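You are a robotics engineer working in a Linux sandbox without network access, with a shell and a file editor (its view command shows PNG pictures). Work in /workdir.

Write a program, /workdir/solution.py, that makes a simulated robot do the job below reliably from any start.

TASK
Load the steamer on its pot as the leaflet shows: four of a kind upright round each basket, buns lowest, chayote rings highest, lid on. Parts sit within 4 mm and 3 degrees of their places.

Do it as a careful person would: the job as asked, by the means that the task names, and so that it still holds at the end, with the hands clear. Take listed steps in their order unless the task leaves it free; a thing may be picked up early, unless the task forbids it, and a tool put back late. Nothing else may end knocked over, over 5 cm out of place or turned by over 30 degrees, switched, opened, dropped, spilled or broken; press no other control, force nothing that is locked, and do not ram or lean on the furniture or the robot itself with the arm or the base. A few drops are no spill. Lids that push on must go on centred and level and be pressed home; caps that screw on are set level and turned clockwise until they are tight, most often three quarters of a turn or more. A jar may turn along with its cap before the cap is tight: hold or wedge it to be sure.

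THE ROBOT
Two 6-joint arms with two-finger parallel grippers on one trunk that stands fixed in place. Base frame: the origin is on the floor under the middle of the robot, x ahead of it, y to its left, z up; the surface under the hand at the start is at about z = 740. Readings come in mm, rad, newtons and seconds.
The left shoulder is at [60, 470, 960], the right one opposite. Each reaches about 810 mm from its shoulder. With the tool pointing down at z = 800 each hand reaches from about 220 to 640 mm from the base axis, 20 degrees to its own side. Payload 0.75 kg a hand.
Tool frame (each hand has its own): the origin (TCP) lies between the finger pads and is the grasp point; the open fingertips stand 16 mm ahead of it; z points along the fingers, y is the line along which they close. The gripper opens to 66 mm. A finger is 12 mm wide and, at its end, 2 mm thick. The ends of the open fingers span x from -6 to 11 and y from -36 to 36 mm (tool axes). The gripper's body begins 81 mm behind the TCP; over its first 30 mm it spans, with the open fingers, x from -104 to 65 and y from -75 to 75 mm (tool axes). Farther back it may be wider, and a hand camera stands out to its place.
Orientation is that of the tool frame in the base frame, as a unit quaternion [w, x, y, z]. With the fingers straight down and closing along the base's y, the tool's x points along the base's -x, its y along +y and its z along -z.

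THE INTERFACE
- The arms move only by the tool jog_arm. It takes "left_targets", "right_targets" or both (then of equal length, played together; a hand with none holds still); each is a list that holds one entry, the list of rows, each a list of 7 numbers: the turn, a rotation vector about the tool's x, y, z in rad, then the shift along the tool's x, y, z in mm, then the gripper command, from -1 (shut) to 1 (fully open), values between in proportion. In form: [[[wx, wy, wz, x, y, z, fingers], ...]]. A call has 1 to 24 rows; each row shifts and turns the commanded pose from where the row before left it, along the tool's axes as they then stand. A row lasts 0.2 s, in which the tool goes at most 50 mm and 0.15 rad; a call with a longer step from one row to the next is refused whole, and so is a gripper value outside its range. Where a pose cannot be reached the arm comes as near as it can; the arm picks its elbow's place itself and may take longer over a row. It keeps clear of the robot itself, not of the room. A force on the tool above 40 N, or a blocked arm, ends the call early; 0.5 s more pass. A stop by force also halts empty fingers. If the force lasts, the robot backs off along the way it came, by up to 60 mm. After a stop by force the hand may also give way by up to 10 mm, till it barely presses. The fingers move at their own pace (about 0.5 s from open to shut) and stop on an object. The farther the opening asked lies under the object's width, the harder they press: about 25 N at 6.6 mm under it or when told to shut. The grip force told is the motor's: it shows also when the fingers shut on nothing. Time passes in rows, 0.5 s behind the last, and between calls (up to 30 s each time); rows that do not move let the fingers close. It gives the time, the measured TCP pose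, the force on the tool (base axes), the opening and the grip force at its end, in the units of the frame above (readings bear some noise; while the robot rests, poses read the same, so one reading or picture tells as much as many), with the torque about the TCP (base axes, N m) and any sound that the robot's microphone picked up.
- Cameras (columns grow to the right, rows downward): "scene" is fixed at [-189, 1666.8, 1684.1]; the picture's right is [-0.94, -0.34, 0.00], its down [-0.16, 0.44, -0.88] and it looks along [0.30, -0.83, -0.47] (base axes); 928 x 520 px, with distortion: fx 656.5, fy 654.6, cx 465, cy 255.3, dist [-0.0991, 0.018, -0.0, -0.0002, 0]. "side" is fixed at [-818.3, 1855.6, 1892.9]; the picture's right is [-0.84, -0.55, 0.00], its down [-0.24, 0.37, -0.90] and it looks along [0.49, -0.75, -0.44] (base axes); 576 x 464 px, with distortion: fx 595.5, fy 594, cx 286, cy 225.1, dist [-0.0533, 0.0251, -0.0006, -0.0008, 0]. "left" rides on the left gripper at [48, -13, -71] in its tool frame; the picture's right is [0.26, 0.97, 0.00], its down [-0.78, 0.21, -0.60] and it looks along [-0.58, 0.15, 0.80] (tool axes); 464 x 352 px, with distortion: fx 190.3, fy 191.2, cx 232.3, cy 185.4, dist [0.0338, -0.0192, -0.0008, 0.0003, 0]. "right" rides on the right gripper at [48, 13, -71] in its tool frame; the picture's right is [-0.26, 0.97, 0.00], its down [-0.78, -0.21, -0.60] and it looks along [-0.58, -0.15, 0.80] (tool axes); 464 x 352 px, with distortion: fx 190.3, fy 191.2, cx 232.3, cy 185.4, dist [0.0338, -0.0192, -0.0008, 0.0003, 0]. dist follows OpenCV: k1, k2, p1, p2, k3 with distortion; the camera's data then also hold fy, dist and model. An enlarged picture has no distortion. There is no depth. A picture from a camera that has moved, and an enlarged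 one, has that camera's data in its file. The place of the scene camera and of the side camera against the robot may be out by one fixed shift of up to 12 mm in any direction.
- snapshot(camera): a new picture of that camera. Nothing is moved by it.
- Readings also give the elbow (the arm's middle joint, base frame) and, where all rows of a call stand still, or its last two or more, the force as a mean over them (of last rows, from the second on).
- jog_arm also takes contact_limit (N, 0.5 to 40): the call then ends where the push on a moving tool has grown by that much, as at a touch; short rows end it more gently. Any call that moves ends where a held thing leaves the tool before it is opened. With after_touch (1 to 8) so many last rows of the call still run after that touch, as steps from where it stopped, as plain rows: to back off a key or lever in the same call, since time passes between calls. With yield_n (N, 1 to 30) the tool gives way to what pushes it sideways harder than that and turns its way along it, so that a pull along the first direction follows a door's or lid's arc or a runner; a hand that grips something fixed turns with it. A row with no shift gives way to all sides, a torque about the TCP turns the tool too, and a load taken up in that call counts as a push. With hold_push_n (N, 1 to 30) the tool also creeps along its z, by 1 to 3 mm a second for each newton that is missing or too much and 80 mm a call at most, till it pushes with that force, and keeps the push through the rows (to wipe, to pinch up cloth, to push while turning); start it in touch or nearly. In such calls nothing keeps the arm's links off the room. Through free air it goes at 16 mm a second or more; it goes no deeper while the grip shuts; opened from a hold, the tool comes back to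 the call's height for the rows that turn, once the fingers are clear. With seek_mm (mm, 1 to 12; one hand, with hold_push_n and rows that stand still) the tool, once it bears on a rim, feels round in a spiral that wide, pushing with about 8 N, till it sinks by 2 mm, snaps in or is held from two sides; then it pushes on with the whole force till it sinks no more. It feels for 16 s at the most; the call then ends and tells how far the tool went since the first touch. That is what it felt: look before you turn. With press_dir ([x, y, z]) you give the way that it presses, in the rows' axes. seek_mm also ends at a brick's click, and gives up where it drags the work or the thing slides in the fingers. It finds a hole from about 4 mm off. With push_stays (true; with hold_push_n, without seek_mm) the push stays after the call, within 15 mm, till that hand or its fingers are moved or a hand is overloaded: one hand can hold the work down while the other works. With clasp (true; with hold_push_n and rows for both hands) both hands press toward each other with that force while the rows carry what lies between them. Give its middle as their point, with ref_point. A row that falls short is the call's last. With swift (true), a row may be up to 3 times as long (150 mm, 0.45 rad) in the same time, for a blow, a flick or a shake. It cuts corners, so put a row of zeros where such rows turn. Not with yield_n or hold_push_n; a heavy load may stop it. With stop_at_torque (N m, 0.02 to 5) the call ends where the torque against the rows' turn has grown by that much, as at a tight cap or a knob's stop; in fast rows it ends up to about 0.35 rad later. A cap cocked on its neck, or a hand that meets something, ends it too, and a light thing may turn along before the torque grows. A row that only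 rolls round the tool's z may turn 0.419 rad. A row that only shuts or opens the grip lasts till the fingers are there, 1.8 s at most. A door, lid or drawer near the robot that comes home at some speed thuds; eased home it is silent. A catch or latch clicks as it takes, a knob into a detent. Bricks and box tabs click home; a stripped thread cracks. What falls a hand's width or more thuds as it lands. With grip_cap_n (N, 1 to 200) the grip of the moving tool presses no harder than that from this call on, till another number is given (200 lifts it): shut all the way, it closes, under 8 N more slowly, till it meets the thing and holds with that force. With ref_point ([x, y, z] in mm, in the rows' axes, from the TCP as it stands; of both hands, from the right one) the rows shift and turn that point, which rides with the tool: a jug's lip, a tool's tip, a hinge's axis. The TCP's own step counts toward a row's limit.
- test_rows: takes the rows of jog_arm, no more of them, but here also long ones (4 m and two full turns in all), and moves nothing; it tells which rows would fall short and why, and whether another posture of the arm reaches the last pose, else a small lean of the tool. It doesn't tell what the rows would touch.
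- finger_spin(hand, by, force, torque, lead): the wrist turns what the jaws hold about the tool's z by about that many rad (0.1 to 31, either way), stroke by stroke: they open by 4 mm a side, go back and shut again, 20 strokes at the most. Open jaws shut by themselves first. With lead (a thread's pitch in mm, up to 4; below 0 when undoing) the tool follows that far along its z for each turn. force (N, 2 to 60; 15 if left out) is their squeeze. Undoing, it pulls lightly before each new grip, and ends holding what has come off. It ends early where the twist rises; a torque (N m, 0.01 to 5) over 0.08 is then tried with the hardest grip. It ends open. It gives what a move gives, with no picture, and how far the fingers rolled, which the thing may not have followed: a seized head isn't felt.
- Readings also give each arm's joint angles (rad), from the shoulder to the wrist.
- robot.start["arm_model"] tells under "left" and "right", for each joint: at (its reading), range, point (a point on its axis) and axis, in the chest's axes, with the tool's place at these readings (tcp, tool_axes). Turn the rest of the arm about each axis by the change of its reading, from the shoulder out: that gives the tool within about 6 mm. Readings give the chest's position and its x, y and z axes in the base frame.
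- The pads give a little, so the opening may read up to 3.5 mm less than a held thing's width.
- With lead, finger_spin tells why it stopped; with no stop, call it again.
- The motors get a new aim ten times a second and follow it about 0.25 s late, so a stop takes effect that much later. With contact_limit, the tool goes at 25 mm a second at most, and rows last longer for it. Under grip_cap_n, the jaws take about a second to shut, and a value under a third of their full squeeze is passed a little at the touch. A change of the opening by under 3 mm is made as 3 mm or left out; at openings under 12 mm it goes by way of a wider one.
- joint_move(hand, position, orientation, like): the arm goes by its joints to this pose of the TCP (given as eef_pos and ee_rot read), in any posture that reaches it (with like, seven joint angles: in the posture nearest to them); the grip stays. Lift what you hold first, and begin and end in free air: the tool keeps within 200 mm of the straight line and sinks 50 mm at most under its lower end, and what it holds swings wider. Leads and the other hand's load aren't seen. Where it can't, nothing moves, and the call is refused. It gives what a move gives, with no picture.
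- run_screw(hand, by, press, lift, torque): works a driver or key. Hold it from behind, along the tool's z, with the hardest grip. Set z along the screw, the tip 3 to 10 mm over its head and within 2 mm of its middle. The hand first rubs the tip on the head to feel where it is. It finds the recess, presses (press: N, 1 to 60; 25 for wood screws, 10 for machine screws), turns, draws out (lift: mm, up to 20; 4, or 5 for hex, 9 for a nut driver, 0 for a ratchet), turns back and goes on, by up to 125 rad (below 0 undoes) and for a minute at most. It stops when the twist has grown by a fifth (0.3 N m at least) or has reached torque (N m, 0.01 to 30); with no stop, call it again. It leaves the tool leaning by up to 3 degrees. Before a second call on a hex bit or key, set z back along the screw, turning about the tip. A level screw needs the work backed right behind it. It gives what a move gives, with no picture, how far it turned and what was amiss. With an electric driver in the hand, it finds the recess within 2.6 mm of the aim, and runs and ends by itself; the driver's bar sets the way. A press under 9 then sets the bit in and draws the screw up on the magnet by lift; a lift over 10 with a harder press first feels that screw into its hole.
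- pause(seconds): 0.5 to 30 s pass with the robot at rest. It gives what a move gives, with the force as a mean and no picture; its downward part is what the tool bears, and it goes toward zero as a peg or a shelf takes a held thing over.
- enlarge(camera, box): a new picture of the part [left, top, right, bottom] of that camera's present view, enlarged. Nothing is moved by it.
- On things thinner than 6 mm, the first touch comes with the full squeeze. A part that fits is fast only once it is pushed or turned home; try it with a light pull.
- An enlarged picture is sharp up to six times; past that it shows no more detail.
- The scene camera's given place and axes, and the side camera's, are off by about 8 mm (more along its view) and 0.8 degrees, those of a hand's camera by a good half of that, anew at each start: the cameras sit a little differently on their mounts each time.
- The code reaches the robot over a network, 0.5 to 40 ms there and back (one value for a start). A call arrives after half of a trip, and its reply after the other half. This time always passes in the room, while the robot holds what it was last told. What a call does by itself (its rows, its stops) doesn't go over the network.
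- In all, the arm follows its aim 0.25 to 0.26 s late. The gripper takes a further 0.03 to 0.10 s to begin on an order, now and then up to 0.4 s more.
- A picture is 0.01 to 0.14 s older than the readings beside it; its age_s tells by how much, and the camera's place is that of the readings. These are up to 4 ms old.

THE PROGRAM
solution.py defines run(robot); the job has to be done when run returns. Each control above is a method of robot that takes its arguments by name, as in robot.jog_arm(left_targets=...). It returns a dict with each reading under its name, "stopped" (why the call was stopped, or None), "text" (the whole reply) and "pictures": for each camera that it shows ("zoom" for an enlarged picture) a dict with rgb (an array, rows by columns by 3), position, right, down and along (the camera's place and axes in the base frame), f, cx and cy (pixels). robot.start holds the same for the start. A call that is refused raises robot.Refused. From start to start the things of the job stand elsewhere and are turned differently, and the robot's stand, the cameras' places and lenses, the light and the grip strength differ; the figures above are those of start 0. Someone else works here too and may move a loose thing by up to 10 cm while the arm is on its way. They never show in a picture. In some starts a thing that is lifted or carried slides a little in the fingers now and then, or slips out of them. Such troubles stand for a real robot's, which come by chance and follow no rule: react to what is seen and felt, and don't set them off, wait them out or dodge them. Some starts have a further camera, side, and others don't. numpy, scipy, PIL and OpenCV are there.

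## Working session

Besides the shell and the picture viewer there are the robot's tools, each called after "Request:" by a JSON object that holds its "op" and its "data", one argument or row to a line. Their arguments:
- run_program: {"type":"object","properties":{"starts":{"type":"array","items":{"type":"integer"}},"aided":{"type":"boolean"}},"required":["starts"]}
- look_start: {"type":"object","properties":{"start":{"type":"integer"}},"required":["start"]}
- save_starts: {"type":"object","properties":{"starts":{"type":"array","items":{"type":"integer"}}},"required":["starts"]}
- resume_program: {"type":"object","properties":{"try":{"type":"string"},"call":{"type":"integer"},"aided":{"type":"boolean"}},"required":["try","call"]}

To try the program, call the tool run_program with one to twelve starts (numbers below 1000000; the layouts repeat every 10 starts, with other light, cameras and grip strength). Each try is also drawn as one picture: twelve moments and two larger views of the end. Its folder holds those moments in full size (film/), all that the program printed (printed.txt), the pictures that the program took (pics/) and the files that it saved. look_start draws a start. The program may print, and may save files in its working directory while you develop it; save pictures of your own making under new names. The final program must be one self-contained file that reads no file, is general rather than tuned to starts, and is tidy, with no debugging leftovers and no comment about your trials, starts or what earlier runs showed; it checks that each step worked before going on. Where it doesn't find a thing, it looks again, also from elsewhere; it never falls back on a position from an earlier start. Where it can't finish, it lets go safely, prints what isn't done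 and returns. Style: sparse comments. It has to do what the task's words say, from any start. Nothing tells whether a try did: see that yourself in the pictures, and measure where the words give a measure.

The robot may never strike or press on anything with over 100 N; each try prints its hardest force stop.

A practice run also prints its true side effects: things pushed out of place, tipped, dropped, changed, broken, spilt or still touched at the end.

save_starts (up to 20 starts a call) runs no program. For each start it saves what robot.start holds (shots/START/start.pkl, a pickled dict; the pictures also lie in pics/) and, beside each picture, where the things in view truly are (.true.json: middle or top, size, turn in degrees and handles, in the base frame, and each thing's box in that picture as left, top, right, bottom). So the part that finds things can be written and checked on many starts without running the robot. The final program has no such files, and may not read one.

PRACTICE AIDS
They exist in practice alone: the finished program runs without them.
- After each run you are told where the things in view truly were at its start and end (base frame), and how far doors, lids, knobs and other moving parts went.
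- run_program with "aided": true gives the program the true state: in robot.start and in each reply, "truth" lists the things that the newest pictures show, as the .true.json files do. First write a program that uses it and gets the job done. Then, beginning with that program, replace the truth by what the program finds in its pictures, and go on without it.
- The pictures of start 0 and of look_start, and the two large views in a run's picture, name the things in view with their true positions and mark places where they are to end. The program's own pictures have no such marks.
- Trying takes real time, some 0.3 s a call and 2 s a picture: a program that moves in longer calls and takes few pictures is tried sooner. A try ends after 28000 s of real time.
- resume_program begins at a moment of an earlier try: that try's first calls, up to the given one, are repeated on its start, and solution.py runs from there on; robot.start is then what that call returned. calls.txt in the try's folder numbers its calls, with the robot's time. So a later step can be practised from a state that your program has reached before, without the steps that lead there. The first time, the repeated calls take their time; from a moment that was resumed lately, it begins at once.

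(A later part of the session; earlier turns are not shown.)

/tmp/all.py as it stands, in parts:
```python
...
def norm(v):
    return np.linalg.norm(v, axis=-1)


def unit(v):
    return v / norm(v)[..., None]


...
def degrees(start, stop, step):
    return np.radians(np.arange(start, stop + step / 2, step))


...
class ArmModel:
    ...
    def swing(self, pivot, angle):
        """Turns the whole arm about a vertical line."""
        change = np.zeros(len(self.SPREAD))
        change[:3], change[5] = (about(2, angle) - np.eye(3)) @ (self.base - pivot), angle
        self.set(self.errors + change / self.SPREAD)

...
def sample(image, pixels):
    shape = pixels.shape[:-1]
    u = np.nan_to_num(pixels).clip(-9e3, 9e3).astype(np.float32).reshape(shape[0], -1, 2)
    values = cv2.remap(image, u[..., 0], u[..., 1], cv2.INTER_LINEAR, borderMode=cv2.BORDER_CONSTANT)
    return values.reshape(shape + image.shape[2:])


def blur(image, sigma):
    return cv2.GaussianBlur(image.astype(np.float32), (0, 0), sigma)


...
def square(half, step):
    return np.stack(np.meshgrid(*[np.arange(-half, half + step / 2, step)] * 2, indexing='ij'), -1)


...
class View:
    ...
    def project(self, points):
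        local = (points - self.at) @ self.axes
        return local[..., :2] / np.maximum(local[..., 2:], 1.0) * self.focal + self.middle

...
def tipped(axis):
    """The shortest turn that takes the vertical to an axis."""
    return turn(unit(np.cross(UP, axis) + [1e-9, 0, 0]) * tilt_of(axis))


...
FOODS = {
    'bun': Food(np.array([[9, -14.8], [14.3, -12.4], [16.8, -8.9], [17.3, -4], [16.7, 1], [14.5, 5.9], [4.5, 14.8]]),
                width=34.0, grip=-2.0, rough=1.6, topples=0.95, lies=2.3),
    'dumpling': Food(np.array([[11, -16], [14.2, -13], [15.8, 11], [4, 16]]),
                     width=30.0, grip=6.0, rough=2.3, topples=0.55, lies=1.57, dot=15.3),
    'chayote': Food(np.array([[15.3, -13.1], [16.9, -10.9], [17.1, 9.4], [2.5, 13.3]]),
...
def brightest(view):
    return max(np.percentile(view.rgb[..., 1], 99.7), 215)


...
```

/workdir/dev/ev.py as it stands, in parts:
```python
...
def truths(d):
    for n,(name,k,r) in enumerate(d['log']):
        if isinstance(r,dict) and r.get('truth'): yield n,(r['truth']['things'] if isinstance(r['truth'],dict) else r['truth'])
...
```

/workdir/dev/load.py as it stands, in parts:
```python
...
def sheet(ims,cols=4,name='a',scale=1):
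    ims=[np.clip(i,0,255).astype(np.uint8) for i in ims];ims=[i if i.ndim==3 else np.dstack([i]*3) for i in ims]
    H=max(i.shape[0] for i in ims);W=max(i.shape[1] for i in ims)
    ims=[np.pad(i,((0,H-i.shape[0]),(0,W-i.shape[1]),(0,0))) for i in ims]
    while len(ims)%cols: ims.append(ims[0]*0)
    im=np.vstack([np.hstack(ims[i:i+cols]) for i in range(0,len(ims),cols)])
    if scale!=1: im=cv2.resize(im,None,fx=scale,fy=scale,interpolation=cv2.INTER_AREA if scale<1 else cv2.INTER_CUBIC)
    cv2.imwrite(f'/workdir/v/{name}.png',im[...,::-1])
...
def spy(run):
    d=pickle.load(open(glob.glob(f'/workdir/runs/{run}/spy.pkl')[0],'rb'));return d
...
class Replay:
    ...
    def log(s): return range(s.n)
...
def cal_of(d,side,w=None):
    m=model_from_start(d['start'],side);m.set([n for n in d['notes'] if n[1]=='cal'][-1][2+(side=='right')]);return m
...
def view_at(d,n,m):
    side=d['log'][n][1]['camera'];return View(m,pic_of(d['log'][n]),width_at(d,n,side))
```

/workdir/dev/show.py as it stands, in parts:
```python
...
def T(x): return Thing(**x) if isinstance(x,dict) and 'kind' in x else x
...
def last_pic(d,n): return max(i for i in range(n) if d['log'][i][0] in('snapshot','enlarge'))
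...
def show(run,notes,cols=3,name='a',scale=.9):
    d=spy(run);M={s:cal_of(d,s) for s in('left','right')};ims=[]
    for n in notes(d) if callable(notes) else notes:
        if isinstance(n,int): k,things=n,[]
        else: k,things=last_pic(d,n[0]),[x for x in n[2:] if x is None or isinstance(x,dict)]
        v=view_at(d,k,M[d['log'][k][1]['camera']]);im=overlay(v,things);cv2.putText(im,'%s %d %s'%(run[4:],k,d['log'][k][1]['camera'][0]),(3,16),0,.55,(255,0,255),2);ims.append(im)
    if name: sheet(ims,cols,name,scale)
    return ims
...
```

Request:
{"op": "run_program", "data": {
  "starts": [100,107,112,113,114,115,116,117,118,119,120,121],
  "aided": true
}}

```text
start 100: the program ran to its end; ended at 717 s after 383 calls; force stops 0; side effects: none; picture: runs/022_start100/film.png
truly, at the start (base frame, mm): small steamer pot middle [466.0, 77.0, 775.0], turned -11.0 degrees; small bamboo basket middle [334.0, 336.0, 778.0], turned -91.0 degrees; white bun middle [497.0, -170.0, 765.0], turned -8.0 degrees; white bun middle [281.0, -222.0, 765.0], turned 173.0 degrees; white bun middle [612.0, -219.0, 755.0], turned 43.0 degrees; white bun middle [439.0, -378.0, 765.0], turned 111.0 degrees; small bamboo basket middle [500.0, 333.0, 778.0], turned -66.0 degrees; yellow pork dumpling middle [570.0, -282.0, 766.0], turned 102.0 degrees; yellow pork dumpling middle [488.0, -292.0, 766.0], turned 87.0 degrees; yellow pork dumpling middle [351.0, -378.0, 766.0], turned 96.0 degrees; yellow pork dumpling middle [536.0, -364.0, 766.0], turned -62.0 degrees; small bamboo basket middle [336.0, 502.0, 778.0], turned -41.0 degrees; stuffed chayote ring middle [464.0, -73.0, 763.0], turned 30.0 degrees; stuffed chayote ring middle [284.0, -98.0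, 763.0], turned -69.0 degrees; stuffed chayote ring middle [343.0, -181.0, 763.0], turned -39.0 degrees; stuffed chayote ring middle [278.0, -407.0, 758.0], turned 35.0 degrees
truly, at the end (base frame, mm): small steamer pot middle [466.0, 77.0, 775.0], turned -11.0 degrees; small bamboo basket middle [465.0, 77.0, 830.0], turned -12.0 degrees; white bun middle [496.0, 97.0, 829.0], turned -157.0 degrees; white bun middle [485.0, 48.0, 829.0], turned 170.0 degrees; white bun middle [659.0, -41.0, 753.0], turned -101.0 degrees; white bun middle [435.0, 57.0, 829.0], turned 105.0 degrees; small bamboo basket middle [500.0, 333.0, 778.0], turned -66.0 degrees; yellow pork dumpling middle [555.0, -192.0, 766.0], turned 102.0 degrees; yellow pork dumpling middle [488.0, -292.0, 766.0], turned 87.0 degrees; yellow pork dumpling middle [351.0, -378.0, 766.0], turned 96.0 degrees; yellow pork dumpling middle [536.0, -364.0, 766.0], turned -62.0 degrees; small bamboo basket middle [336.0, 502.0, 778.0], turned -41.0 degrees; stuffed chayote ring middle [464.0, -73.0, 763.0], turned 30.0 degrees; stuffed chayote ring middle [284.0, -98.0, 763.0], turned -69.0 degrees; stuffed chayote ring middle [343.0, -181.0, 763.0], turned -39.0 degrees; stuffed chayote ring middle [278.0, -407.0, 758.0], turned 35.0 degrees
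T 229 the right arm was stopped in row 7 (right hand): the held thing left the tool; the command
A bun has slipped out of the right hand.
T 242 a bun is not where it was
T 336 no bun was found
T 355 no grip was found for a bun
T 361 no grip was found for a bun
T 367 no grip was found for a bun
T 375 no grip was found for a bun
T 382 no grip was found for a bun
Stopped because no grip was found for a bun. Not done: set four buns round it; put on the basket for the dumplings; set four dumplings round it; put on the basket for the chayotes; set four chayotes round it; put on the lid.

start 107: the program ran to its end; ended at 1494 s after 843 calls; force stops 0; side effects: none; picture: runs/022_start107/film.png
truly, at the start (base frame, mm): small steamer pot middle [389.0, 103.0, 775.0], turned -6.0 degrees; small bamboo basket middle [351.0, 358.0, 778.0], turned -94.0 degrees; white bun middle [313.0, -24.0, 765.0], turned -179.0 degrees; white bun middle [586.0, -45.0, 765.0], turned -167.0 degrees; white bun middle [375.0, -389.0, 753.0], turned -63.0 degrees; white bun middle [254.0, -181.0, 755.0], turned -139.0 degrees; small bamboo basket middle [516.0, 345.0, 778.0], turned -69.0 degrees; yellow pork dumpling middle [367.0, -173.0, 766.0], turned 28.0 degrees; yellow pork dumpling middle [420.0, -81.0, 766.0], turned 126.0 degrees; yellow pork dumpling middle [633.0, -153.0, 755.0], turned 85.0 degrees; yellow pork dumpling middle [432.0, -326.0, 766.0], turned -92.0 degrees; small bamboo basket middle [363.0, 523.0, 778.0], turned -44.0 degrees; stuffed chayote ring middle [299.0, -108.0, 763.0], turned 33.0 degrees; stuffed chayote ring middle [234.0, -344.0, 757.0], turned -94.0 degrees; stuffed chayote ring middle [462.0, -216.0, 763.0], turned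 -20.0 degrees; stuffed chayote ring middle [571.0, -328.0, 763.0], turned -31.0 degrees
truly, at the end (base frame, mm): small steamer pot middle [389.0, 103.0, 775.0], turned -6.0 degrees; small bamboo basket middle [389.0, 103.0, 830.0], turned -6.0 degrees; white bun middle [413.0, 74.0, 829.0], turned 128.0 degrees; white bun middle [417.0, 126.0, 829.0], turned 164.0 degrees; white bun middle [360.0, 79.0, 829.0], turned -156.0 degrees; white bun middle [365.0, 131.0, 829.0], turned 10.0 degrees; small bamboo basket middle [389.0, 102.0, 878.0], turned 174.0 degrees; yellow pork dumpling middle [413.0, 74.0, 878.0], turned 14.0 degrees; yellow pork dumpling middle [365.0, 132.0, 878.0], turned -77.0 degrees; yellow pork dumpling middle [359.0, 79.0, 878.0], turned -10.0 degrees; yellow pork dumpling middle [417.0, 126.0, 878.0], turned 129.0 degrees; small bamboo basket middle [387.0, 101.0, 926.0], turned 173.0 degrees; stuffed chayote ring middle [416.0, 125.0, 923.0], turned 123.0 degrees; stuffed chayote ring middle [360.0, 78.0, 923.0], turned -98.0 degrees; stuffed chayote ring middle [411.0, 73.0, 923.0], turned -14.0 degrees; stuffed chayote ring middle [364.0, 130.0, 923.0], turned 146.0 degrees
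T 138 the right arm was stopped in row 5 (right hand): the held thing left the tool; the command
A bun has slipped out of the right hand.
T 196 a bun is not where it was
The steamer is loaded.

start 112: the program ran to its end; ended at 1276 s after 733 calls; force stops 0; side effects: none; picture: runs/022_start112/film.png
truly, at the start (base frame, mm): small steamer pot middle [508.0, 93.0, 775.0], turned -107.0 degrees; small bamboo basket middle [380.0, 347.0, 778.0], turned -93.0 degrees; white bun middle [430.0, -93.0, 765.0], turned -92.0 degrees; white bun middle [331.0, -317.0, 765.0], turned 137.0 degrees; white bun middle [627.0, -210.0, 765.0], turned 148.0 degrees; white bun middle [365.0, -392.0, 759.0], turned -112.0 degrees; small bamboo basket middle [546.0, 339.0, 778.0], turned -68.0 degrees; yellow pork dumpling middle [335.0, -255.0, 766.0], turned 37.0 degrees; yellow pork dumpling middle [457.0, -365.0, 766.0], turned 83.0 degrees; yellow pork dumpling middle [431.0, -218.0, 766.0], turned 102.0 degrees; yellow pork dumpling middle [541.0, -198.0, 766.0], turned 34.0 degrees; small bamboo basket middle [347.0, 514.0, 778.0], turned 86.0 degrees; stuffed chayote ring middle [652.0, -288.0, 758.0], turned -57.0 degrees; stuffed chayote ring middle [324.0, -189.0, 763.0], turned 45.0 degrees; stuffed chayote ring middle [551.0, -336.0, 763.0], turned 97.0 degrees; stuffed chayote ring middle [483.0, -91.0, 763.0], turned 79.0 degrees
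truly, at the end (base frame, mm): small steamer pot middle [508.0, 93.0, 775.0], turned -107.0 degrees; small bamboo basket middle [508.0, 94.0, 830.0], turned 73.0 degrees; white bun middle [526.0, 61.0, 829.0], turned -119.0 degrees; white bun middle [541.0, 112.0, 829.0], turned -105.0 degrees; white bun middle [475.0, 76.0, 829.0], turned -65.0 degrees; white bun middle [491.0, 126.0, 829.0], turned 52.0 degrees; small bamboo basket middle [507.0, 95.0, 878.0], turned -106.0 degrees; yellow pork dumpling middle [526.0, 63.0, 878.0], turned 57.0 degrees; yellow pork dumpling middle [490.0, 126.0, 878.0], turned 20.0 degrees; yellow pork dumpling middle [477.0, 77.0, 878.0], turned 162.0 degrees; yellow pork dumpling middle [540.0, 113.0, 878.0], turned -158.0 degrees; small bamboo basket middle [507.0, 94.0, 926.0], turned -106.0 degrees; stuffed chayote ring middle [489.0, 127.0, 923.0], turned -103.0 degrees; stuffed chayote ring middle [525.0, 62.0, 923.0], turned 132.0 degrees; stuffed chayote ring middle [476.0, 76.0, 923.0], turned 143.0 degrees; stuffed chayote ring middle [539.0, 111.0, 923.0], turned -31.0 degrees
T 140 a bun is not where it was
T 510 the left arm finds no free way
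T 515 the left arm finds no free way
The steamer is loaded.

start 113: the program ran to its end; ended at 1118 s after 625 calls; force stops 0; side effects: none; picture: runs/022_start113/film.png
truly, at the start (base frame, mm): small steamer pot middle [554.0, 122.0, 775.0], turned -88.0 degrees; small bamboo basket middle [441.0, 363.0, 778.0], turned -93.0 degrees; white bun middle [430.0, -171.0, 765.0], turned 2.0 degrees; white bun middle [494.0, -362.0, 755.0], turned 121.0 degrees; white bun middle [381.0, -310.0, 765.0], turned -86.0 degrees; white bun middle [437.0, -60.0, 765.0], turned 100.0 degrees; small bamboo basket middle [607.0, 355.0, 778.0], turned -68.0 degrees; yellow pork dumpling middle [334.0, -154.0, 755.0], turned -93.0 degrees; yellow pork dumpling middle [675.0, -93.0, 766.0], turned 75.0 degrees; yellow pork dumpling middle [574.0, -257.0, 766.0], turned 137.0 degrees; yellow pork dumpling middle [397.0, -1.0, 756.0], turned -97.0 degrees; small bamboo basket middle [438.0, 597.0, 778.0], turned 177.0 degrees; stuffed chayote ring middle [511.0, -282.0, 763.0], turned -133.0 degrees; stuffed chayote ring middle [528.0, -182.0, 763.0], turned -102.0 degrees; stuffed chayote ring middle [686.0, -199.0, 763.0], turned 76.0 degrees; stuffed chayote ring middle [644.0, -301.0, 763.0], turned 155.0 degrees
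truly, at the end (base frame, mm): small steamer pot middle [554.0, 122.0, 775.0], turned -88.0 degrees; small bamboo basket middle [555.0, 121.0, 830.0], turned -86.0 degrees; white bun middle [581.0, 150.0, 829.0], turned -20.0 degrees; white bun middle [528.0, 146.0, 829.0], turned -125.0 degrees; white bun middle [529.0, 94.0, 829.0], turned 39.0 degrees; white bun middle [582.0, 96.0, 829.0], turned 124.0 degrees; small bamboo basket middle [553.0, 121.0, 878.0], turned -87.0 degrees; yellow pork dumpling middle [334.0, -154.0, 755.0], turned -93.0 degrees; yellow pork dumpling middle [578.0, 148.0, 878.0], turned 141.0 degrees; yellow pork dumpling middle [529.0, 94.0, 878.0], turned -126.0 degrees; yellow pork dumpling middle [580.0, 96.0, 878.0], turned -48.0 degrees; small bamboo basket middle [438.0, 597.0, 778.0], turned 177.0 degrees; stuffed chayote ring middle [511.0, -282.0, 763.0], turned -133.0 degrees; stuffed chayote ring middle [528.0, -182.0, 763.0], turned -102.0 degrees; stuffed chayote ring middle [686.0, -199.0, 763.0], turned 76.0 degrees; stuffed chayote ring middle [644.0, -301.0, 763.0], turned 155.0 degrees
T 137 the place for putting food down is taken
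T 496 no dumpling was found
T 559 no dumpling was found
T 623 no dumpling was found
Stopped because no dumpling was found. Not done: set four dumplings round it; put on the basket for the chayotes; set four chayotes round it; put on the lid.

start 114: the program ran to its end; ended at 1295 s after 775 calls; force stops 0; side effects: none; picture: runs/022_start114/film.png
truly, at the start (base frame, mm): small steamer pot middle [481.0, 135.0, 775.0], turned 76.0 degrees; small bamboo basket middle [350.0, 384.0, 778.0], turned -92.0 degrees; white bun middle [292.0, -116.0, 765.0], turned 166.0 degrees; white bun middle [281.0, -45.0, 765.0], turned -158.0 degrees; white bun middle [323.0, -175.0, 765.0], turned 37.0 degrees; white bun middle [630.0, -95.0, 753.0], turned 115.0 degrees; small bamboo basket middle [516.0, 379.0, 778.0], turned -67.0 degrees; yellow pork dumpling middle [447.0, -21.0, 766.0], turned 92.0 degrees; yellow pork dumpling middle [284.0, -251.0, 766.0], turned 152.0 degrees; yellow pork dumpling middle [497.0, -374.0, 755.0], turned -174.0 degrees; yellow pork dumpling middle [523.0, -165.0, 766.0], turned 77.0 degrees; small bamboo basket middle [355.0, 550.0, 778.0], turned -42.0 degrees; stuffed chayote ring middle [420.0, -105.0, 763.0], turned 104.0 degrees; stuffed chayote ring middle [355.0, -291.0, 763.0], turned -93.0 degrees; stuffed chayote ring middle [610.0, -216.0, 753.0], turned 74.0 degrees; stuffed chayote ring middle [425.0, -176.0, 763.0], turned 172.0 degrees
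truly, at the end (base frame, mm): small steamer pot middle [481.0, 135.0, 775.0], turned 76.0 degrees; small bamboo basket middle [480.0, 136.0, 830.0], turned 76.0 degrees; white bun middle [513.0, 156.0, 829.0], turned -114.0 degrees; white bun middle [462.0, 167.0, 829.0], turned 117.0 degrees; white bun middle [450.0, 115.0, 829.0], turned -107.0 degrees; white bun middle [500.0, 103.0, 829.0], turned 166.0 degrees; small bamboo basket middle [480.0, 135.0, 878.0], turned -103.0 degrees; yellow pork dumpling middle [501.0, 102.0, 878.0], turned 78.0 degrees; yellow pork dumpling middle [513.0, 154.0, 878.0], turned 1.0 degrees; yellow pork dumpling middle [448.0, 115.0, 878.0], turned 26.0 degrees; yellow pork dumpling middle [461.0, 167.0, 878.0], turned 17.0 degrees; small bamboo basket middle [480.0, 135.0, 926.0], turned -104.0 degrees; stuffed chayote ring middle [514.0, 154.0, 923.0], turned -174.0 degrees; stuffed chayote ring middle [461.0, 167.0, 923.0], turned -155.0 degrees; stuffed chayote ring middle [448.0, 115.0, 923.0], turned -179.0 degrees; stuffed chayote ring middle [500.0, 102.0, 923.0], turned -140.0 degrees
T 248 a bun is not where it was
T 320 the left arm was stopped in row 8 (left hand): the held thing left the tool; the commanded
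A basket has slipped out of the left hand.
T 327 a basket has been moved
T 508 not all the food was seen upright in the basket
The steamer is loaded.

start 115: the program ran to its end; ended at 1444 s after 808 calls; force stops 0; side effects: none; picture: runs/022_start115/film.png
truly, at the start (base frame, mm): small steamer pot middle [493.0, 39.0, 775.0], turned -173.0 degrees; small bamboo basket middle [398.0, 280.0, 778.0], turned -91.0 degrees; white bun middle [507.0, -159.0, 765.0], turned -1.0 degrees; white bun middle [326.0, -461.0, 755.0], turned -33.0 degrees; white bun middle [623.0, -200.0, 765.0], turned 142.0 degrees; white bun middle [457.0, -429.0, 765.0], turned -151.0 degrees; small bamboo basket middle [564.0, 276.0, 778.0], turned -66.0 degrees; yellow pork dumpling middle [345.0, -343.0, 766.0], turned -171.0 degrees; yellow pork dumpling middle [466.0, -371.0, 766.0], turned 128.0 degrees; yellow pork dumpling middle [332.0, -76.0, 755.0], turned -10.0 degrees; yellow pork dumpling middle [324.0, -280.0, 766.0], turned -169.0 degrees; small bamboo basket middle [402.0, 446.0, 778.0], turned -41.0 degrees; stuffed chayote ring middle [675.0, -264.0, 757.0], turned 91.0 degrees; stuffed chayote ring middle [345.0, -163.0, 763.0], turned 108.0 degrees; stuffed chayote ring middle [617.0, -424.0, 763.0], turned 95.0 degrees; stuffed chayote ring middle [585.0, -307.0, 763.0], turned -19.0 degrees
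truly, at the end (base frame, mm): small steamer pot middle [493.0, 39.0, 775.0], turned -173.0 degrees; small bamboo basket middle [494.0, 37.0, 830.0], turned -173.0 degrees; white bun middle [521.0, 15.0, 829.0], turned -176.0 degrees; white bun middle [465.0, 60.0, 829.0], turned -75.0 degrees; white bun middle [516.0, 67.0, 829.0], turned 127.0 degrees; white bun middle [470.0, 8.0, 829.0], turned -77.0 degrees; small bamboo basket middle [493.0, 38.0, 878.0], turned 7.0 degrees; yellow pork dumpling middle [515.0, 67.0, 878.0], turned 76.0 degrees; yellow pork dumpling middle [463.0, 63.0, 878.0], turned 51.0 degrees; yellow pork dumpling middle [521.0, 16.0, 878.0], turned 140.0 degrees; yellow pork dumpling middle [469.0, 9.0, 878.0], turned -28.0 degrees; small bamboo basket middle [494.0, 38.0, 926.0], turned -173.0 degrees; stuffed chayote ring middle [516.0, 67.0, 923.0], turned 179.0 degrees; stuffed chayote ring middle [464.0, 59.0, 923.0], turned 7.0 degrees; stuffed chayote ring middle [471.0, 9.0, 923.0], turned -123.0 degrees; stuffed chayote ring middle [523.0, 16.0, 923.0], turned -159.0 degrees
The steamer is loaded.

start 116: the program ran to its end; ended at 1061 s after 606 calls; force stops 0; side effects: none; picture: runs/022_start116/film.png
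truly, at the start (base frame, mm): small steamer pot middle [542.0, -19.0, 775.0], turned -90.0 degrees; small bamboo basket middle [387.0, 203.0, 778.0], turned -88.0 degrees; white bun middle [650.0, -438.0, 765.0], turned 86.0 degrees; white bun middle [370.0, -254.0, 765.0], turned 1.0 degrees; white bun middle [488.0, -381.0, 765.0], turned -137.0 degrees; white bun middle [543.0, -474.0, 765.0], turned 61.0 degrees; small bamboo basket middle [553.0, 208.0, 778.0], turned -63.0 degrees; yellow pork dumpling middle [332.0, -142.0, 755.0], turned 6.0 degrees; yellow pork dumpling middle [551.0, -390.0, 766.0], turned -19.0 degrees; yellow pork dumpling middle [434.0, -219.0, 766.0], turned 30.0 degrees; yellow pork dumpling middle [615.0, -529.0, 755.0], turned -5.0 degrees; small bamboo basket middle [352.0, 378.0, 778.0], turned 88.0 degrees; stuffed chayote ring middle [627.0, -356.0, 763.0], turned 58.0 degrees; stuffed chayote ring middle [337.0, -469.0, 763.0], turned 26.0 degrees; stuffed chayote ring middle [520.0, -181.0, 763.0], turned 75.0 degrees; stuffed chayote ring middle [629.0, -214.0, 763.0], turned -159.0 degrees
truly, at the end (base frame, mm): small steamer pot middle [505.0, -40.0, 775.0], turned -93.0 degrees; small bamboo basket middle [505.0, -40.0, 830.0], turned 87.0 degrees; white bun middle [533.0, -14.0, 829.0], turned -155.0 degrees; white bun middle [530.0, -67.0, 829.0], turned 173.0 degrees; white bun middle [479.0, -11.0, 829.0], turned -41.0 degrees; small bamboo basket middle [505.0, -39.0, 878.0], turned -93.0 degrees; yellow pork dumpling middle [475.0, -64.0, 878.0], turned -133.0 degrees; yellow pork dumpling middle [532.0, -15.0, 878.0], turned -96.0 degrees; yellow pork dumpling middle [480.0, -11.0, 878.0], turned 49.0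 degrees; small bamboo basket middle [505.0, -39.0, 926.0], turned -94.0 degrees; stuffed chayote ring middle [529.0, -67.0, 923.0], turned -170.0 degrees; stuffed chayote ring middle [478.0, -63.0, 923.0], turned -35.0 degrees; stuffed chayote ring middle [533.0, -14.0, 923.0], turned -110.0 degrees; woven steamer lid middle [505.0, -38.0, 970.0], turned 86.0 degrees; black board middle [491.0, -336.0, 745.0], turned -90.0 degrees; blue board middle [468.0, 289.0, 745.0], turned -88.0 degrees
T 178 a bun is not where it was
T 185 a bun has been moved
The steamer is loaded.

start 117: the program ran to its end; ended at 1346 s after 732 calls; force stops 0; side effects: none; picture: runs/022_start117/film.png
truly, at the start (base frame, mm): small steamer pot middle [389.0, 103.0, 775.0], turned -6.0 degrees; small bamboo basket middle [351.0, 358.0, 778.0], turned -94.0 degrees; white bun middle [313.0, -24.0, 765.0], turned -179.0 degrees; white bun middle [586.0, -45.0, 765.0], turned -167.0 degrees; white bun middle [375.0, -389.0, 753.0], turned -63.0 degrees; white bun middle [254.0, -181.0, 755.0], turned -139.0 degrees; small bamboo basket middle [516.0, 345.0, 778.0], turned -69.0 degrees; yellow pork dumpling middle [367.0, -173.0, 766.0], turned 28.0 degrees; yellow pork dumpling middle [420.0, -81.0, 766.0], turned 126.0 degrees; yellow pork dumpling middle [633.0, -153.0, 755.0], turned 85.0 degrees; yellow pork dumpling middle [432.0, -326.0, 766.0], turned -92.0 degrees; small bamboo basket middle [363.0, 523.0, 778.0], turned -44.0 degrees; stuffed chayote ring middle [299.0, -108.0, 763.0], turned 33.0 degrees; stuffed chayote ring middle [234.0, -344.0, 757.0], turned -94.0 degrees; stuffed chayote ring middle [462.0, -216.0, 763.0], turned -20.0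 degrees; stuffed chayote ring middle [571.0, -328.0, 763.0], turned -31.0 degrees
truly, at the end (base frame, mm): small steamer pot middle [389.0, 103.0, 775.0], turned -6.0 degrees; small bamboo basket middle [389.0, 102.0, 830.0], turned -6.0 degrees; white bun middle [412.0, 74.0, 829.0], turned 128.0 degrees; white bun middle [360.0, 78.0, 829.0], turned 16.0 degrees; white bun middle [366.0, 130.0, 829.0], turned 115.0 degrees; white bun middle [417.0, 126.0, 829.0], turned -24.0 degrees; small bamboo basket middle [388.0, 103.0, 878.0], turned 174.0 degrees; yellow pork dumpling middle [360.0, 79.0, 878.0], turned 68.0 degrees; yellow pork dumpling middle [412.0, 74.0, 878.0], turned 118.0 degrees; yellow pork dumpling middle [364.0, 131.0, 878.0], turned -82.0 degrees; yellow pork dumpling middle [416.0, 125.0, 878.0], turned 128.0 degrees; small bamboo basket middle [388.0, 104.0, 926.0], turned 174.0 degrees; stuffed chayote ring middle [412.0, 74.0, 923.0], turned 83.0 degrees; stuffed chayote ring middle [417.0, 127.0, 923.0], turned 75.0 degrees; stuffed chayote ring middle [365.0, 132.0, 923.0], turned 155.0 degrees; stuffed chayote ring middle [361.0, 80.0, 923.0], turned -125.0 degrees
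T 220 a bun is not where it was
The steamer is loaded.

start 118: the program ran to its end; ended at 1426 s after 777 calls; force stops 0; side effects: none; picture: runs/022_start118/film.png
truly, at the start (base frame, mm): small steamer pot middle [474.0, 22.0, 775.0], turned -3.0 degrees; small bamboo basket middle [397.0, 238.0, 778.0], turned -96.0 degrees; white bun middle [494.0, -510.0, 755.0], turned 111.0 degrees; white bun middle [405.0, -328.0, 765.0], turned 174.0 degrees; white bun middle [339.0, -359.0, 765.0], turned -155.0 degrees; white bun middle [482.0, -395.0, 765.0], turned -47.0 degrees; small bamboo basket middle [562.0, 219.0, 778.0], turned -71.0 degrees; yellow pork dumpling middle [627.0, -246.0, 766.0], turned -131.0 degrees; yellow pork dumpling middle [562.0, -346.0, 766.0], turned -10.0 degrees; yellow pork dumpling middle [546.0, -529.0, 755.0], turned 176.0 degrees; yellow pork dumpling middle [305.0, -226.0, 756.0], turned -75.0 degrees; small bamboo basket middle [415.0, 403.0, 778.0], turned -46.0 degrees; stuffed chayote ring middle [614.0, -178.0, 763.0], turned -172.0 degrees; stuffed chayote ring middle [518.0, -232.0, 763.0], turned -179.0 degrees; stuffed chayote ring middle [308.0, -419.0, 759.0], turned -160.0 degrees; stuffed chayote ring middle [323.0, -503.0, 759.0], turned -162.0 degrees
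truly, at the end (base frame, mm): small steamer pot middle [474.0, 22.0, 775.0], turned -3.0 degrees; small bamboo basket middle [474.0, 21.0, 830.0], turned 177.0 degrees; white bun middle [449.0, 49.0, 829.0], turned 63.0 degrees; white bun middle [498.0, -5.0, 829.0], turned -55.0 degrees; white bun middle [446.0, -2.0, 829.0], turned -52.0 degrees; white bun middle [501.0, 46.0, 829.0], turned -139.0 degrees; small bamboo basket middle [473.0, 21.0, 878.0], turned 177.0 degrees; yellow pork dumpling middle [446.0, -3.0, 878.0], turned 146.0 degrees; yellow pork dumpling middle [448.0, 49.0, 878.0], turned -175.0 degrees; yellow pork dumpling middle [500.0, 45.0, 878.0], turned 44.0 degrees; yellow pork dumpling middle [498.0, -7.0, 878.0], turned 82.0 degrees; small bamboo basket middle [474.0, 22.0, 926.0], turned -3.0 degrees; stuffed chayote ring middle [497.0, -6.0, 923.0], turned 148.0 degrees; stuffed chayote ring middle [449.0, 50.0, 923.0], turned -42.0 degrees; stuffed chayote ring middle [446.0, -2.0, 923.0], turned -93.0 degrees; stuffed chayote ring middle [501.0, 49.0, 923.0], turned -71.0 degrees
The steamer is loaded.

start 119: the program ran to its end; ended at 1121 s after 626 calls; force stops 0; side effects: none; picture: runs/022_start119/film.png
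truly, at the start (base frame, mm): small steamer pot middle [481.0, -34.0, 775.0], turned 9.0 degrees; small bamboo basket middle [381.0, 214.0, 778.0], turned -93.0 degrees; white bun middle [292.0, -443.0, 759.0], turned 94.0 degrees; white bun middle [505.0, -493.0, 765.0], turned 9.0 degrees; white bun middle [402.0, -239.0, 765.0], turned 96.0 degrees; white bun middle [402.0, -483.0, 765.0], turned 174.0 degrees; small bamboo basket middle [547.0, 206.0, 778.0], turned -68.0 degrees; yellow pork dumpling middle [638.0, -251.0, 766.0], turned -70.0 degrees; yellow pork dumpling middle [668.0, -442.0, 755.0], turned -88.0 degrees; yellow pork dumpling middle [341.0, -503.0, 756.0], turned 160.0 degrees; yellow pork dumpling middle [489.0, -411.0, 766.0], turned -168.0 degrees; small bamboo basket middle [356.0, 455.0, 775.0], turned 3.0 degrees; stuffed chayote ring middle [652.0, -312.0, 759.0], turned 108.0 degrees; stuffed chayote ring middle [553.0, -261.0, 763.0], turned -93.0 degrees; stuffed chayote ring middle [419.0, -342.0, 763.0], turned -103.0 degrees; stuffed chayote ring middle [589.0, -495.0, 763.0], turned -177.0 degrees
truly, at the end (base frame, mm): small steamer pot middle [481.0, -34.0, 775.0], turned 9.0 degrees; small bamboo basket middle [480.0, -34.0, 830.0], turned -172.0 degrees; white bun middle [508.0, -55.0, 829.0], turned -46.0 degrees; white bun middle [458.0, -64.0, 829.0], turned 64.0 degrees; white bun middle [502.0, -4.0, 829.0], turned -16.0 degrees; small bamboo basket middle [481.0, -34.0, 878.0], turned 8.0 degrees; yellow pork dumpling middle [451.0, -12.0, 878.0], turned 64.0 degrees; yellow pork dumpling middle [458.0, -64.0, 878.0], turned 120.0 degrees; yellow pork dumpling middle [511.0, -56.0, 878.0], turned -20.0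 degrees; yellow pork dumpling middle [502.0, -3.0, 878.0], turned -163.0 degrees; small bamboo basket middle [480.0, -34.0, 926.0], turned -171.0 degrees; stuffed chayote ring middle [450.0, -12.0, 923.0], turned 178.0 degrees; stuffed chayote ring middle [459.0, -63.0, 923.0], turned -40.0 degrees; stuffed chayote ring middle [501.0, -3.0, 923.0], turned 145.0 degrees; stuffed chayote ring middle [510.0, -56.0, 923.0], turned -62.0 degrees; woven steamer lid middle [481.0, -32.0, 970.0], turned 9.0 degrees
T 431 the left arm cannot follow its path
T 592 a lid is not where it was
The steamer is loaded.

start 120: the program ran to its end; ended at 1492 s after 870 calls; force stops 0; side effects: none; picture: runs/022_start120/film.png
truly, at the start (base frame, mm): small steamer pot middle [466.0, 78.0, 775.0], turned -11.0 degrees; small bamboo basket middle [334.0, 336.0, 778.0], turned -91.0 degrees; white bun middle [497.0, -170.0, 765.0], turned -8.0 degrees; white bun middle [281.0, -222.0, 765.0], turned 173.0 degrees; white bun middle [612.0, -219.0, 755.0], turned 43.0 degrees; white bun middle [439.0, -378.0, 765.0], turned 111.0 degrees; small bamboo basket middle [500.0, 334.0, 778.0], turned -66.0 degrees; yellow pork dumpling middle [570.0, -282.0, 766.0], turned 102.0 degrees; yellow pork dumpling middle [488.0, -292.0, 766.0], turned 87.0 degrees; yellow pork dumpling middle [351.0, -378.0, 766.0], turned 97.0 degrees; yellow pork dumpling middle [536.0, -364.0, 766.0], turned -62.0 degrees; small bamboo basket middle [336.0, 502.0, 778.0], turned -41.0 degrees; stuffed chayote ring middle [464.0, -73.0, 763.0], turned 30.0 degrees; stuffed chayote ring middle [284.0, -98.0, 763.0], turned -69.0 degrees; stuffed chayote ring middle [343.0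, -181.0, 763.0], turned -39.0 degrees; stuffed chayote ring middle [278.0, -407.0, 758.0], turned 35.0 degrees
truly, at the end (base frame, mm): small steamer pot middle [466.0, 78.0, 775.0], turned -11.0 degrees; small bamboo basket middle [465.0, 77.0, 830.0], turned -12.0 degrees; white bun middle [434.0, 57.0, 829.0], turned 16.0 degrees; white bun middle [486.0, 46.0, 829.0], turned 179.0 degrees; white bun middle [445.0, 108.0, 829.0], turned -127.0 degrees; white bun middle [496.0, 97.0, 829.0], turned 131.0 degrees; small bamboo basket middle [464.0, 77.0, 878.0], turned 169.0 degrees; yellow pork dumpling middle [444.0, 108.0, 878.0], turned 45.0 degrees; yellow pork dumpling middle [486.0, 47.0, 878.0], turned 87.0 degrees; yellow pork dumpling middle [496.0, 98.0, 878.0], turned -57.0 degrees; yellow pork dumpling middle [435.0, 57.0, 878.0], turned -26.0 degrees; small bamboo basket middle [463.0, 78.0, 926.0], turned -12.0 degrees; stuffed chayote ring middle [434.0, 57.0, 923.0], turned 102.0 degrees; stuffed chayote ring middle [495.0, 98.0, 923.0], turned 86.0 degrees; stuffed chayote ring middle [484.0, 47.0, 923.0], turned -28.0 degrees; stuffed chayote ring middle [444.0, 109.0, 923.0], turned 55.0 degrees
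T 199 the right arm was stopped in row 4 (right hand): the held thing left the tool; the command
A bun has slipped out of the right hand.
T 216 the right arm was stopped in row 6 (right hand): the held thing left the tool; the command
A bun has slipped out of the right hand.
T 226 a bun has been moved
T 256 a bun is not where it was
T 262 a bun has been moved
The steamer is loaded.

start 121: the program ran to its end; ended at 1148 s after 630 calls; force stops 0; side effects: none; picture: runs/022_start121/film.png
truly, at the start (base frame, mm): small steamer pot middle [481.0, 23.0, 775.0], turned -91.0 degrees; small bamboo basket middle [341.0, 272.0, 778.0], turned -95.0 degrees; white bun middle [285.0, -293.0, 765.0], turned 163.0 degrees; white bun middle [329.0, -111.0, 765.0], turned -103.0 degrees; white bun middle [367.0, -305.0, 765.0], turned -165.0 degrees; white bun middle [374.0, -429.0, 765.0], turned 20.0 degrees; small bamboo basket middle [506.0, 259.0, 778.0], turned -70.0 degrees; yellow pork dumpling middle [580.0, -348.0, 766.0], turned 34.0 degrees; yellow pork dumpling middle [447.0, -401.0, 766.0], turned 78.0 degrees; yellow pork dumpling middle [566.0, -262.0, 766.0], turned -92.0 degrees; yellow pork dumpling middle [512.0, -226.0, 766.0], turned -78.0 degrees; small bamboo basket middle [354.0, 437.0, 778.0], turned -45.0 degrees; stuffed chayote ring middle [417.0, -164.0, 763.0], turned -110.0 degrees; stuffed chayote ring middle [342.0, -367.0, 763.0], turned 104.0 degrees; stuffed chayote ring middle [260.0, -379.0, 759.0], turned 135.0 degrees; stuffed chayote ring middle [558.0, -148.0, 763.0], turned 55.0 degrees
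truly, at the end (base frame, mm): small steamer pot middle [481.0, 23.0, 775.0], turned -91.0 degrees; small bamboo basket middle [480.0, 22.0, 830.0], turned 89.0 degrees; white bun middle [507.0, 48.0, 829.0], turned 7.0 degrees; white bun middle [507.0, -4.0, 829.0], turned -66.0 degrees; white bun middle [454.0, -5.0, 829.0], turned -69.0 degrees; white bun middle [454.0, 49.0, 829.0], turned -19.0 degrees; small bamboo basket middle [479.0, 23.0, 878.0], turned 90.0 degrees; yellow pork dumpling middle [344.0, 113.0, 756.0], turned 10.0 degrees; yellow pork dumpling middle [284.0, 68.0, 756.0], turned 75.0 degrees; yellow pork dumpling middle [506.0, -3.0, 878.0], turned -61.0 degrees; yellow pork dumpling middle [506.0, 49.0, 878.0], turned 93.0 degrees; small bamboo basket middle [354.0, 437.0, 778.0], turned -45.0 degrees; stuffed chayote ring middle [417.0, -164.0, 763.0], turned -110.0 degrees; stuffed chayote ring middle [342.0, -367.0, 763.0], turned 104.0 degrees; stuffed chayote ring middle [260.0, -379.0, 759.0], turned 135.0 degrees; stuffed chayote ring middle [558.0, -148.0, 763.0], turned 55.0 degrees
T 308 a bun was taken for something else
T 330 a bun was taken for something else
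T 353 a bun was taken for something else
T 356 a dumpling has been moved
T 383 a bun was taken for something else
T 512 no dumpling was found
T 562 a dumpling is not where it was
T 568 a bun was taken for something else
T 571 a bun was taken for something else
T 628 no dumpling was found
Stopped because no dumpling was found. Not done: set four dumplings round it; put on the basket for the chayotes; set four chayotes round it; put on the lid.
```

```bash
cd /workdir; python3 dev/show.py 022_start121 300 420 | grep -E "examine|aside|direct|hover| T " | cut -c1-150 | head -40; python3 - <<'E'
exec(open('/workdir/dev/show.py').read().split("if __name__")[0])
ims=show('022_start121',lambda d:[n for n in d['notes'] if 300<n[0]<390 and n[1] in('examine',)][:9],name=None)
sheet(ims,3,'a',.85)
E
```

```text
308 examine left dum[283.7  -1.1 756. ] y0.0 t0.0 dum[284.7  -0.1 757.2] y0.0 t10.0
308 T 308 a bun was taken for something else
310 examine right dum[ 581.5 -247.9  760.9] y0.0 t0.0 dum[ 577.5 -248.1  765.1] y0.0 t0.0
311 aside right dum[ 577.5 -248.1  765.1] y0.0 t0.0 [347.87 -45.31 740.  ] 8.45 [0. 0. 0.]
313 hover right dum[ 577.5 -248.1  765.1] y0.0 t0.0 dum[ 577.5 -248.5  764.9] y0.0 t0.0
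330 examine left dum[347.6 -45.5 756. ] y0.0 t0.0 dum[350.  -41.9 754.6] y0.0 t0.0
330 T 330 a bun was taken for something else
332 examine right dum[ 459.5 -389.9  761.3] y0.0 t0.0 dum[ 459.2 -389.5  765.5] y0.0 t0.0
333 aside right dum[ 459.2 -389.5  765.5] y0.0 t0.0 [291.87  74.69 740.  ] 8.28 [-5. -5.  0.]
335 hover right dum[ 459.2 -389.5  765.5] y0.0 t0.0 dum[ 460.8 -389.9  765.5] y0.0 t0.0
353 examine left dum[291.1  75.  756. ] y0.0 t0.0 dum[290.5  77.4 756.2] y0.1 t9.1
353 T 353 a bun was taken for something else
355 examine right dum[ 595.9 -336.1  760.4] y0.0 t0.0 None
356 T 356 a dumpling has been moved
358 examine right dum[ 566.1 -279.8  762.2] y0.0 t0.0 dum[ 555.8 -266.8  765.7] y0.0 t0.0
359 aside right dum[ 555.8 -266.8  765.7] y0.0 t0.0 [351.87 122.69 740.  ] 7.71 [-25. -25.   0.]
361 hover right dum[ 555.8 -266.8  765.7] y0.0 t0.0 dum[ 556.3 -267.9  765.6] y0.0 t0.0
383 examine left dum[352.1 122.2 756. ] y0.0 t0.0 dum[349.3 123.9 756.6] y0.0 t0.0
383 T 383 a bun was taken for something else
387 examine right dum[344.9 -50.4 761.7] y0.0 t0.0 dum[349.7 -39.9 750.7] y0.0 t0.0
388 direct left dum[349.7 -39.9 750.7] y0.0 t0.0 2 [7.43, False, 0.44]
391 hover left dum[349.7 -39.9 750.7] y0.0 t0.0 dum[352.3 -43.1 751.3] y0.0 t0.0
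408 direct left dum[510.8  11.5 878.6] y0.0 t0.0 2 [7.33, True, 0.44]
410 hover left dum[510.8  11.5 878.6] y0.0 t0.0 dum[510.6  11.4 878.8] y0.0 t0.0
```

View /workdir/v/a.png

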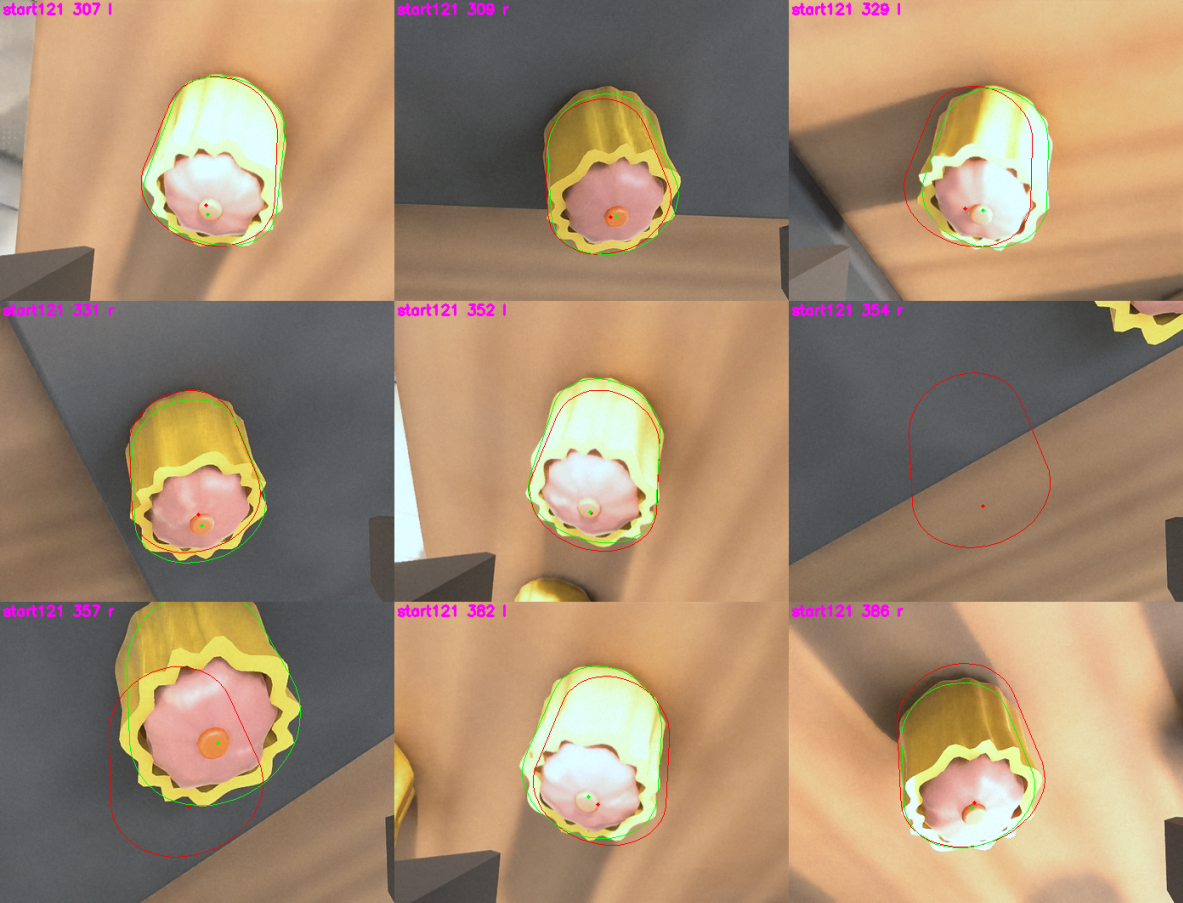

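```bash
cd /workdir; cat > /tmp/k1.py <<'E'
exec(open('/workdir/dev/ev.py').read().split("if __name__=='__main__':\n  for run")[0])
def kind(t): return next((k for k in FOODS if k in t['name']),None)
out=[]
for run in sorted(sum([glob.glob('/workdir/runs/'+a) for a in sys.argv[1:]],[])):
    run=run.split('/')[-1]
    try: d=spy(run);M={s:cal_of(d,s) for s in('left','right')}
    except Exception as e: continue
    tr=dict(truths(d));piv=None
    for n in d['notes']:
        if n[1]=='watch': piv=n[4]['at']
        if n[1]=='align': M['right'].swing(piv,np.radians(n[2]))
        if n[1]=='examine' and n[4]:
            k=last_pic(d,n[0]);tt=[t for t in tr.get(k,[]) if kind(t)];seen=T(n[4])
            t=min(tt,key=lambda t:norm((t['centre']-seen.at)[:2])) if tt else None
            if t and norm((t['centre']-seen.at)[:2])>28: t=None
            v=view_at(d,k,M[n[2]]);flat=square(22,.7);pix=v.project(seen.at+flat@tipped(unit(v.at-seen.at))[:,:2].T)
            out.append(dict(run=run,k=k,as_=seen.kind,true=t and kind(t),tilt=t and t['tilt'],seen_tilt=np.degrees(seen.tilt),rgb=sample(v.rgb,pix),free=sample(v.free,pix)>.99,white=v.model.white,top=brightest(v)))
pickle.dump(out,open('/workdir/dev/kinds.pkl','wb'));print(len(out))
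E
python3 /tmp/k1.py '017_*' '02*'; cat > /tmp/k2.py <<'E'
exec(open('/workdir/dev/load.py').read())
D=pickle.load(open('/workdir/dev/kinds.pkl','rb'));flat=square(22,.7)
def feats(o,r=16):
    rgb=np.minimum(blur(o['rgb'],.7),255*o['white'].min())[(norm(flat)<r)&o['free']]
    R,G,B=np.log(rgb+4).T;red,yel=R-G,G-B
    return dict(green=((red<-.075)&(yel>.3)&(rgb[:,1]<240)).mean(),col=(red+yel>.3).mean(),pink=((red-yel>.05)&(red>.06)).mean(),yel=((yel-1.8*red>.1)).mean(),
      both=(((red-yel>.05)&(red>.06))|(yel-1.8*red>.1)).mean())
if __name__=='__main__':
  for k in list(FOODS)+[None]:
    F=[feats(o) for o in D if o['true']==k]
    print(k,len(F))
    for f in F[0]: print('   ',f,np.percentile([x[f] for x in F],[0,1,5,50,95,99,100]).round(3))
E
python3 /tmp/k2.py
```

```text
1108
bun 422
    green [0. 0. 0. 0. 0. 0. 0.]
    col [0.   0.   0.   0.01 0.03 0.06 0.14]
    pink [0.   0.   0.   0.   0.   0.   0.11]
    yel [0.   0.   0.   0.   0.19 0.59 0.65]
    both [0.   0.   0.   0.   0.19 0.59 0.65]
dumpling 385
    green [0. 0. 0. 0. 0. 0. 0.]
    col [0.15 0.25 0.58 0.9  1.   1.   1.  ]
    pink [0.   0.   0.   0.36 0.43 0.45 0.51]
    yel [0.18 0.23 0.45 0.54 0.99 0.99 1.  ]
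    both [0.31 0.4  0.72 0.94 0.99 0.99 1.  ]
chayote 300
    green [0.04 0.18 0.26 0.39 0.87 1.   1.  ]
    col [0.27 0.44 0.54 0.88 0.99 1.   1.  ]
    pink [0.   0.   0.   0.51 0.57 0.62 0.66]
    yel [0.19 0.27 0.37 0.44 1.   1.   1.  ]
    both [0.47 0.67 0.81 0.97 1.   1.   1.  ]
None 1
    green [0. 0. 0. 0. 0. 0. 0.]
    col [0. 0. 0. 0. 0. 0. 0.]
    pink [0. 0. 0. 0. 0. 0. 0.]
    yel [0. 0. 0. 0. 0. 0. 0.]
    both [0. 0. 0. 0. 0. 0. 0.]
```

```bash
cd /workdir; cat > /tmp/k3.py <<'E'
exec(open('/tmp/k2.py').read().split("if __name__")[0])
ims=[]
for k,sg,n in(('bun',-1,8),('dumpling',1,12),('chayote',1,4)):
    L=sorted([o for o in D if o['true']==k],key=lambda o:sg*(feats(o)['col']+feats(o)['pink'] if k!='chayote' else feats(o)['green']))[:n]
    for o in L: print(k,o['run'],o['k'],o['as_'][:3],o['tilt'],{a:round(float(b),2) for a,b in feats(o).items()});ims.append(o['rgb'])
sheet(ims,8,'a',2.4)
E
python3 /tmp/k3.py
```

```text
bun 021_start107 224 bun 131 {'green': 0.0, 'col': 0.14, 'pink': 0.11, 'yel': 0.0, 'both': 0.11}
bun 022_start107 250 bun 131 {'green': 0.0, 'col': 0.15, 'pink': 0.04, 'yel': 0.0, 'both': 0.04}
bun 020_start7 251 bun 131 {'green': 0.0, 'col': 0.13, 'pink': 0.0, 'yel': 0.07, 'both': 0.07}
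bun 020_start7 258 bun 131 {'green': 0.0, 'col': 0.1, 'pink': 0.0, 'yel': 0.37, 'both': 0.37}
bun 021_start107 178 bun 0 {'green': 0.0, 'col': 0.06, 'pink': 0.0, 'yel': 0.04, 'both': 0.04}
bun 022_start120 305 bun 131 {'green': 0.0, 'col': 0.05, 'pink': 0.0, 'yel': 0.0, 'both': 0.0}
bun 022_start117 212 bun 131 {'green': 0.0, 'col': 0.04, 'pink': 0.0, 'yel': 0.0, 'both': 0.0}
bun 022_start107 252 bun 131 {'green': 0.0, 'col': 0.04, 'pink': 0.0, 'yel': 0.0, 'both': 0.0}
dumpling 022_start121 382 dum 0 {'green': 0.0, 'col': 0.15, 'pink': 0.14, 'yel': 0.18, 'both': 0.31}
dumpling 022_start121 307 dum 0 {'green': 0.0, 'col': 0.21, 'pink': 0.16, 'yel': 0.18, 'both': 0.33}
dumpling 022_start121 567 dum 0 {'green': 0.0, 'col': 0.21, 'pink': 0.18, 'yel': 0.23, 'both': 0.4}
dumpling 021_start107 722 dum 89 {'green': 0.0, 'col': 0.39, 'pink': 0.0, 'yel': 0.49, 'both': 0.49}
dumpling 022_start121 570 dum 0 {'green': 0.0, 'col': 0.25, 'pink': 0.16, 'yel': 0.22, 'both': 0.38}
dumpling 022_start107 484 dum 89 {'green': 0.0, 'col': 0.42, 'pink': 0.0, 'yel': 0.56, 'both': 0.56}
dumpling 022_start121 352 dum 0 {'green': 0.0, 'col': 0.23, 'pink': 0.2, 'yel': 0.23, 'both': 0.43}
dumpling 022_start121 329 dum 0 {'green': 0.0, 'col': 0.3, 'pink': 0.15, 'yel': 0.23, 'both': 0.39}
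dumpling 022_start114 463 dum 89 {'green': 0.0, 'col': 0.44, 'pink': 0.08, 'yel': 0.69, 'both': 0.77}
dumpling 017_start9 533 dum 89 {'green': 0.0, 'col': 0.55, 'pink': 0.0, 'yel': 0.95, 'both': 0.95}
dumpling 017_start9 716 dum 89 {'green': 0.0, 'col': 0.59, 'pink': 0.0, 'yel': 0.93, 'both': 0.94}
dumpling 020_start7 501 dum 89 {'green': 0.0, 'col': 0.58, 'pink': 0.01, 'yel': 0.9, 'both': 0.91}
chayote 020_start4 705 cha 0 {'green': 0.04, 'col': 0.27, 'pink': 0.28, 'yel': 0.19, 'both': 0.47}
chayote 020_start4 663 cha 0 {'green': 0.15, 'col': 0.37, 'pink': 0.2, 'yel': 0.3, 'both': 0.5}
chayote 021_start104 697 cha 0 {'green': 0.15, 'col': 0.52, 'pink': 0.51, 'yel': 0.4, 'both': 0.9}
chayote 020_start5 735 cha 90 {'green': 0.18, 'col': 0.74, 'pink': 0.44, 'yel': 0.49, 'both': 0.92}
```

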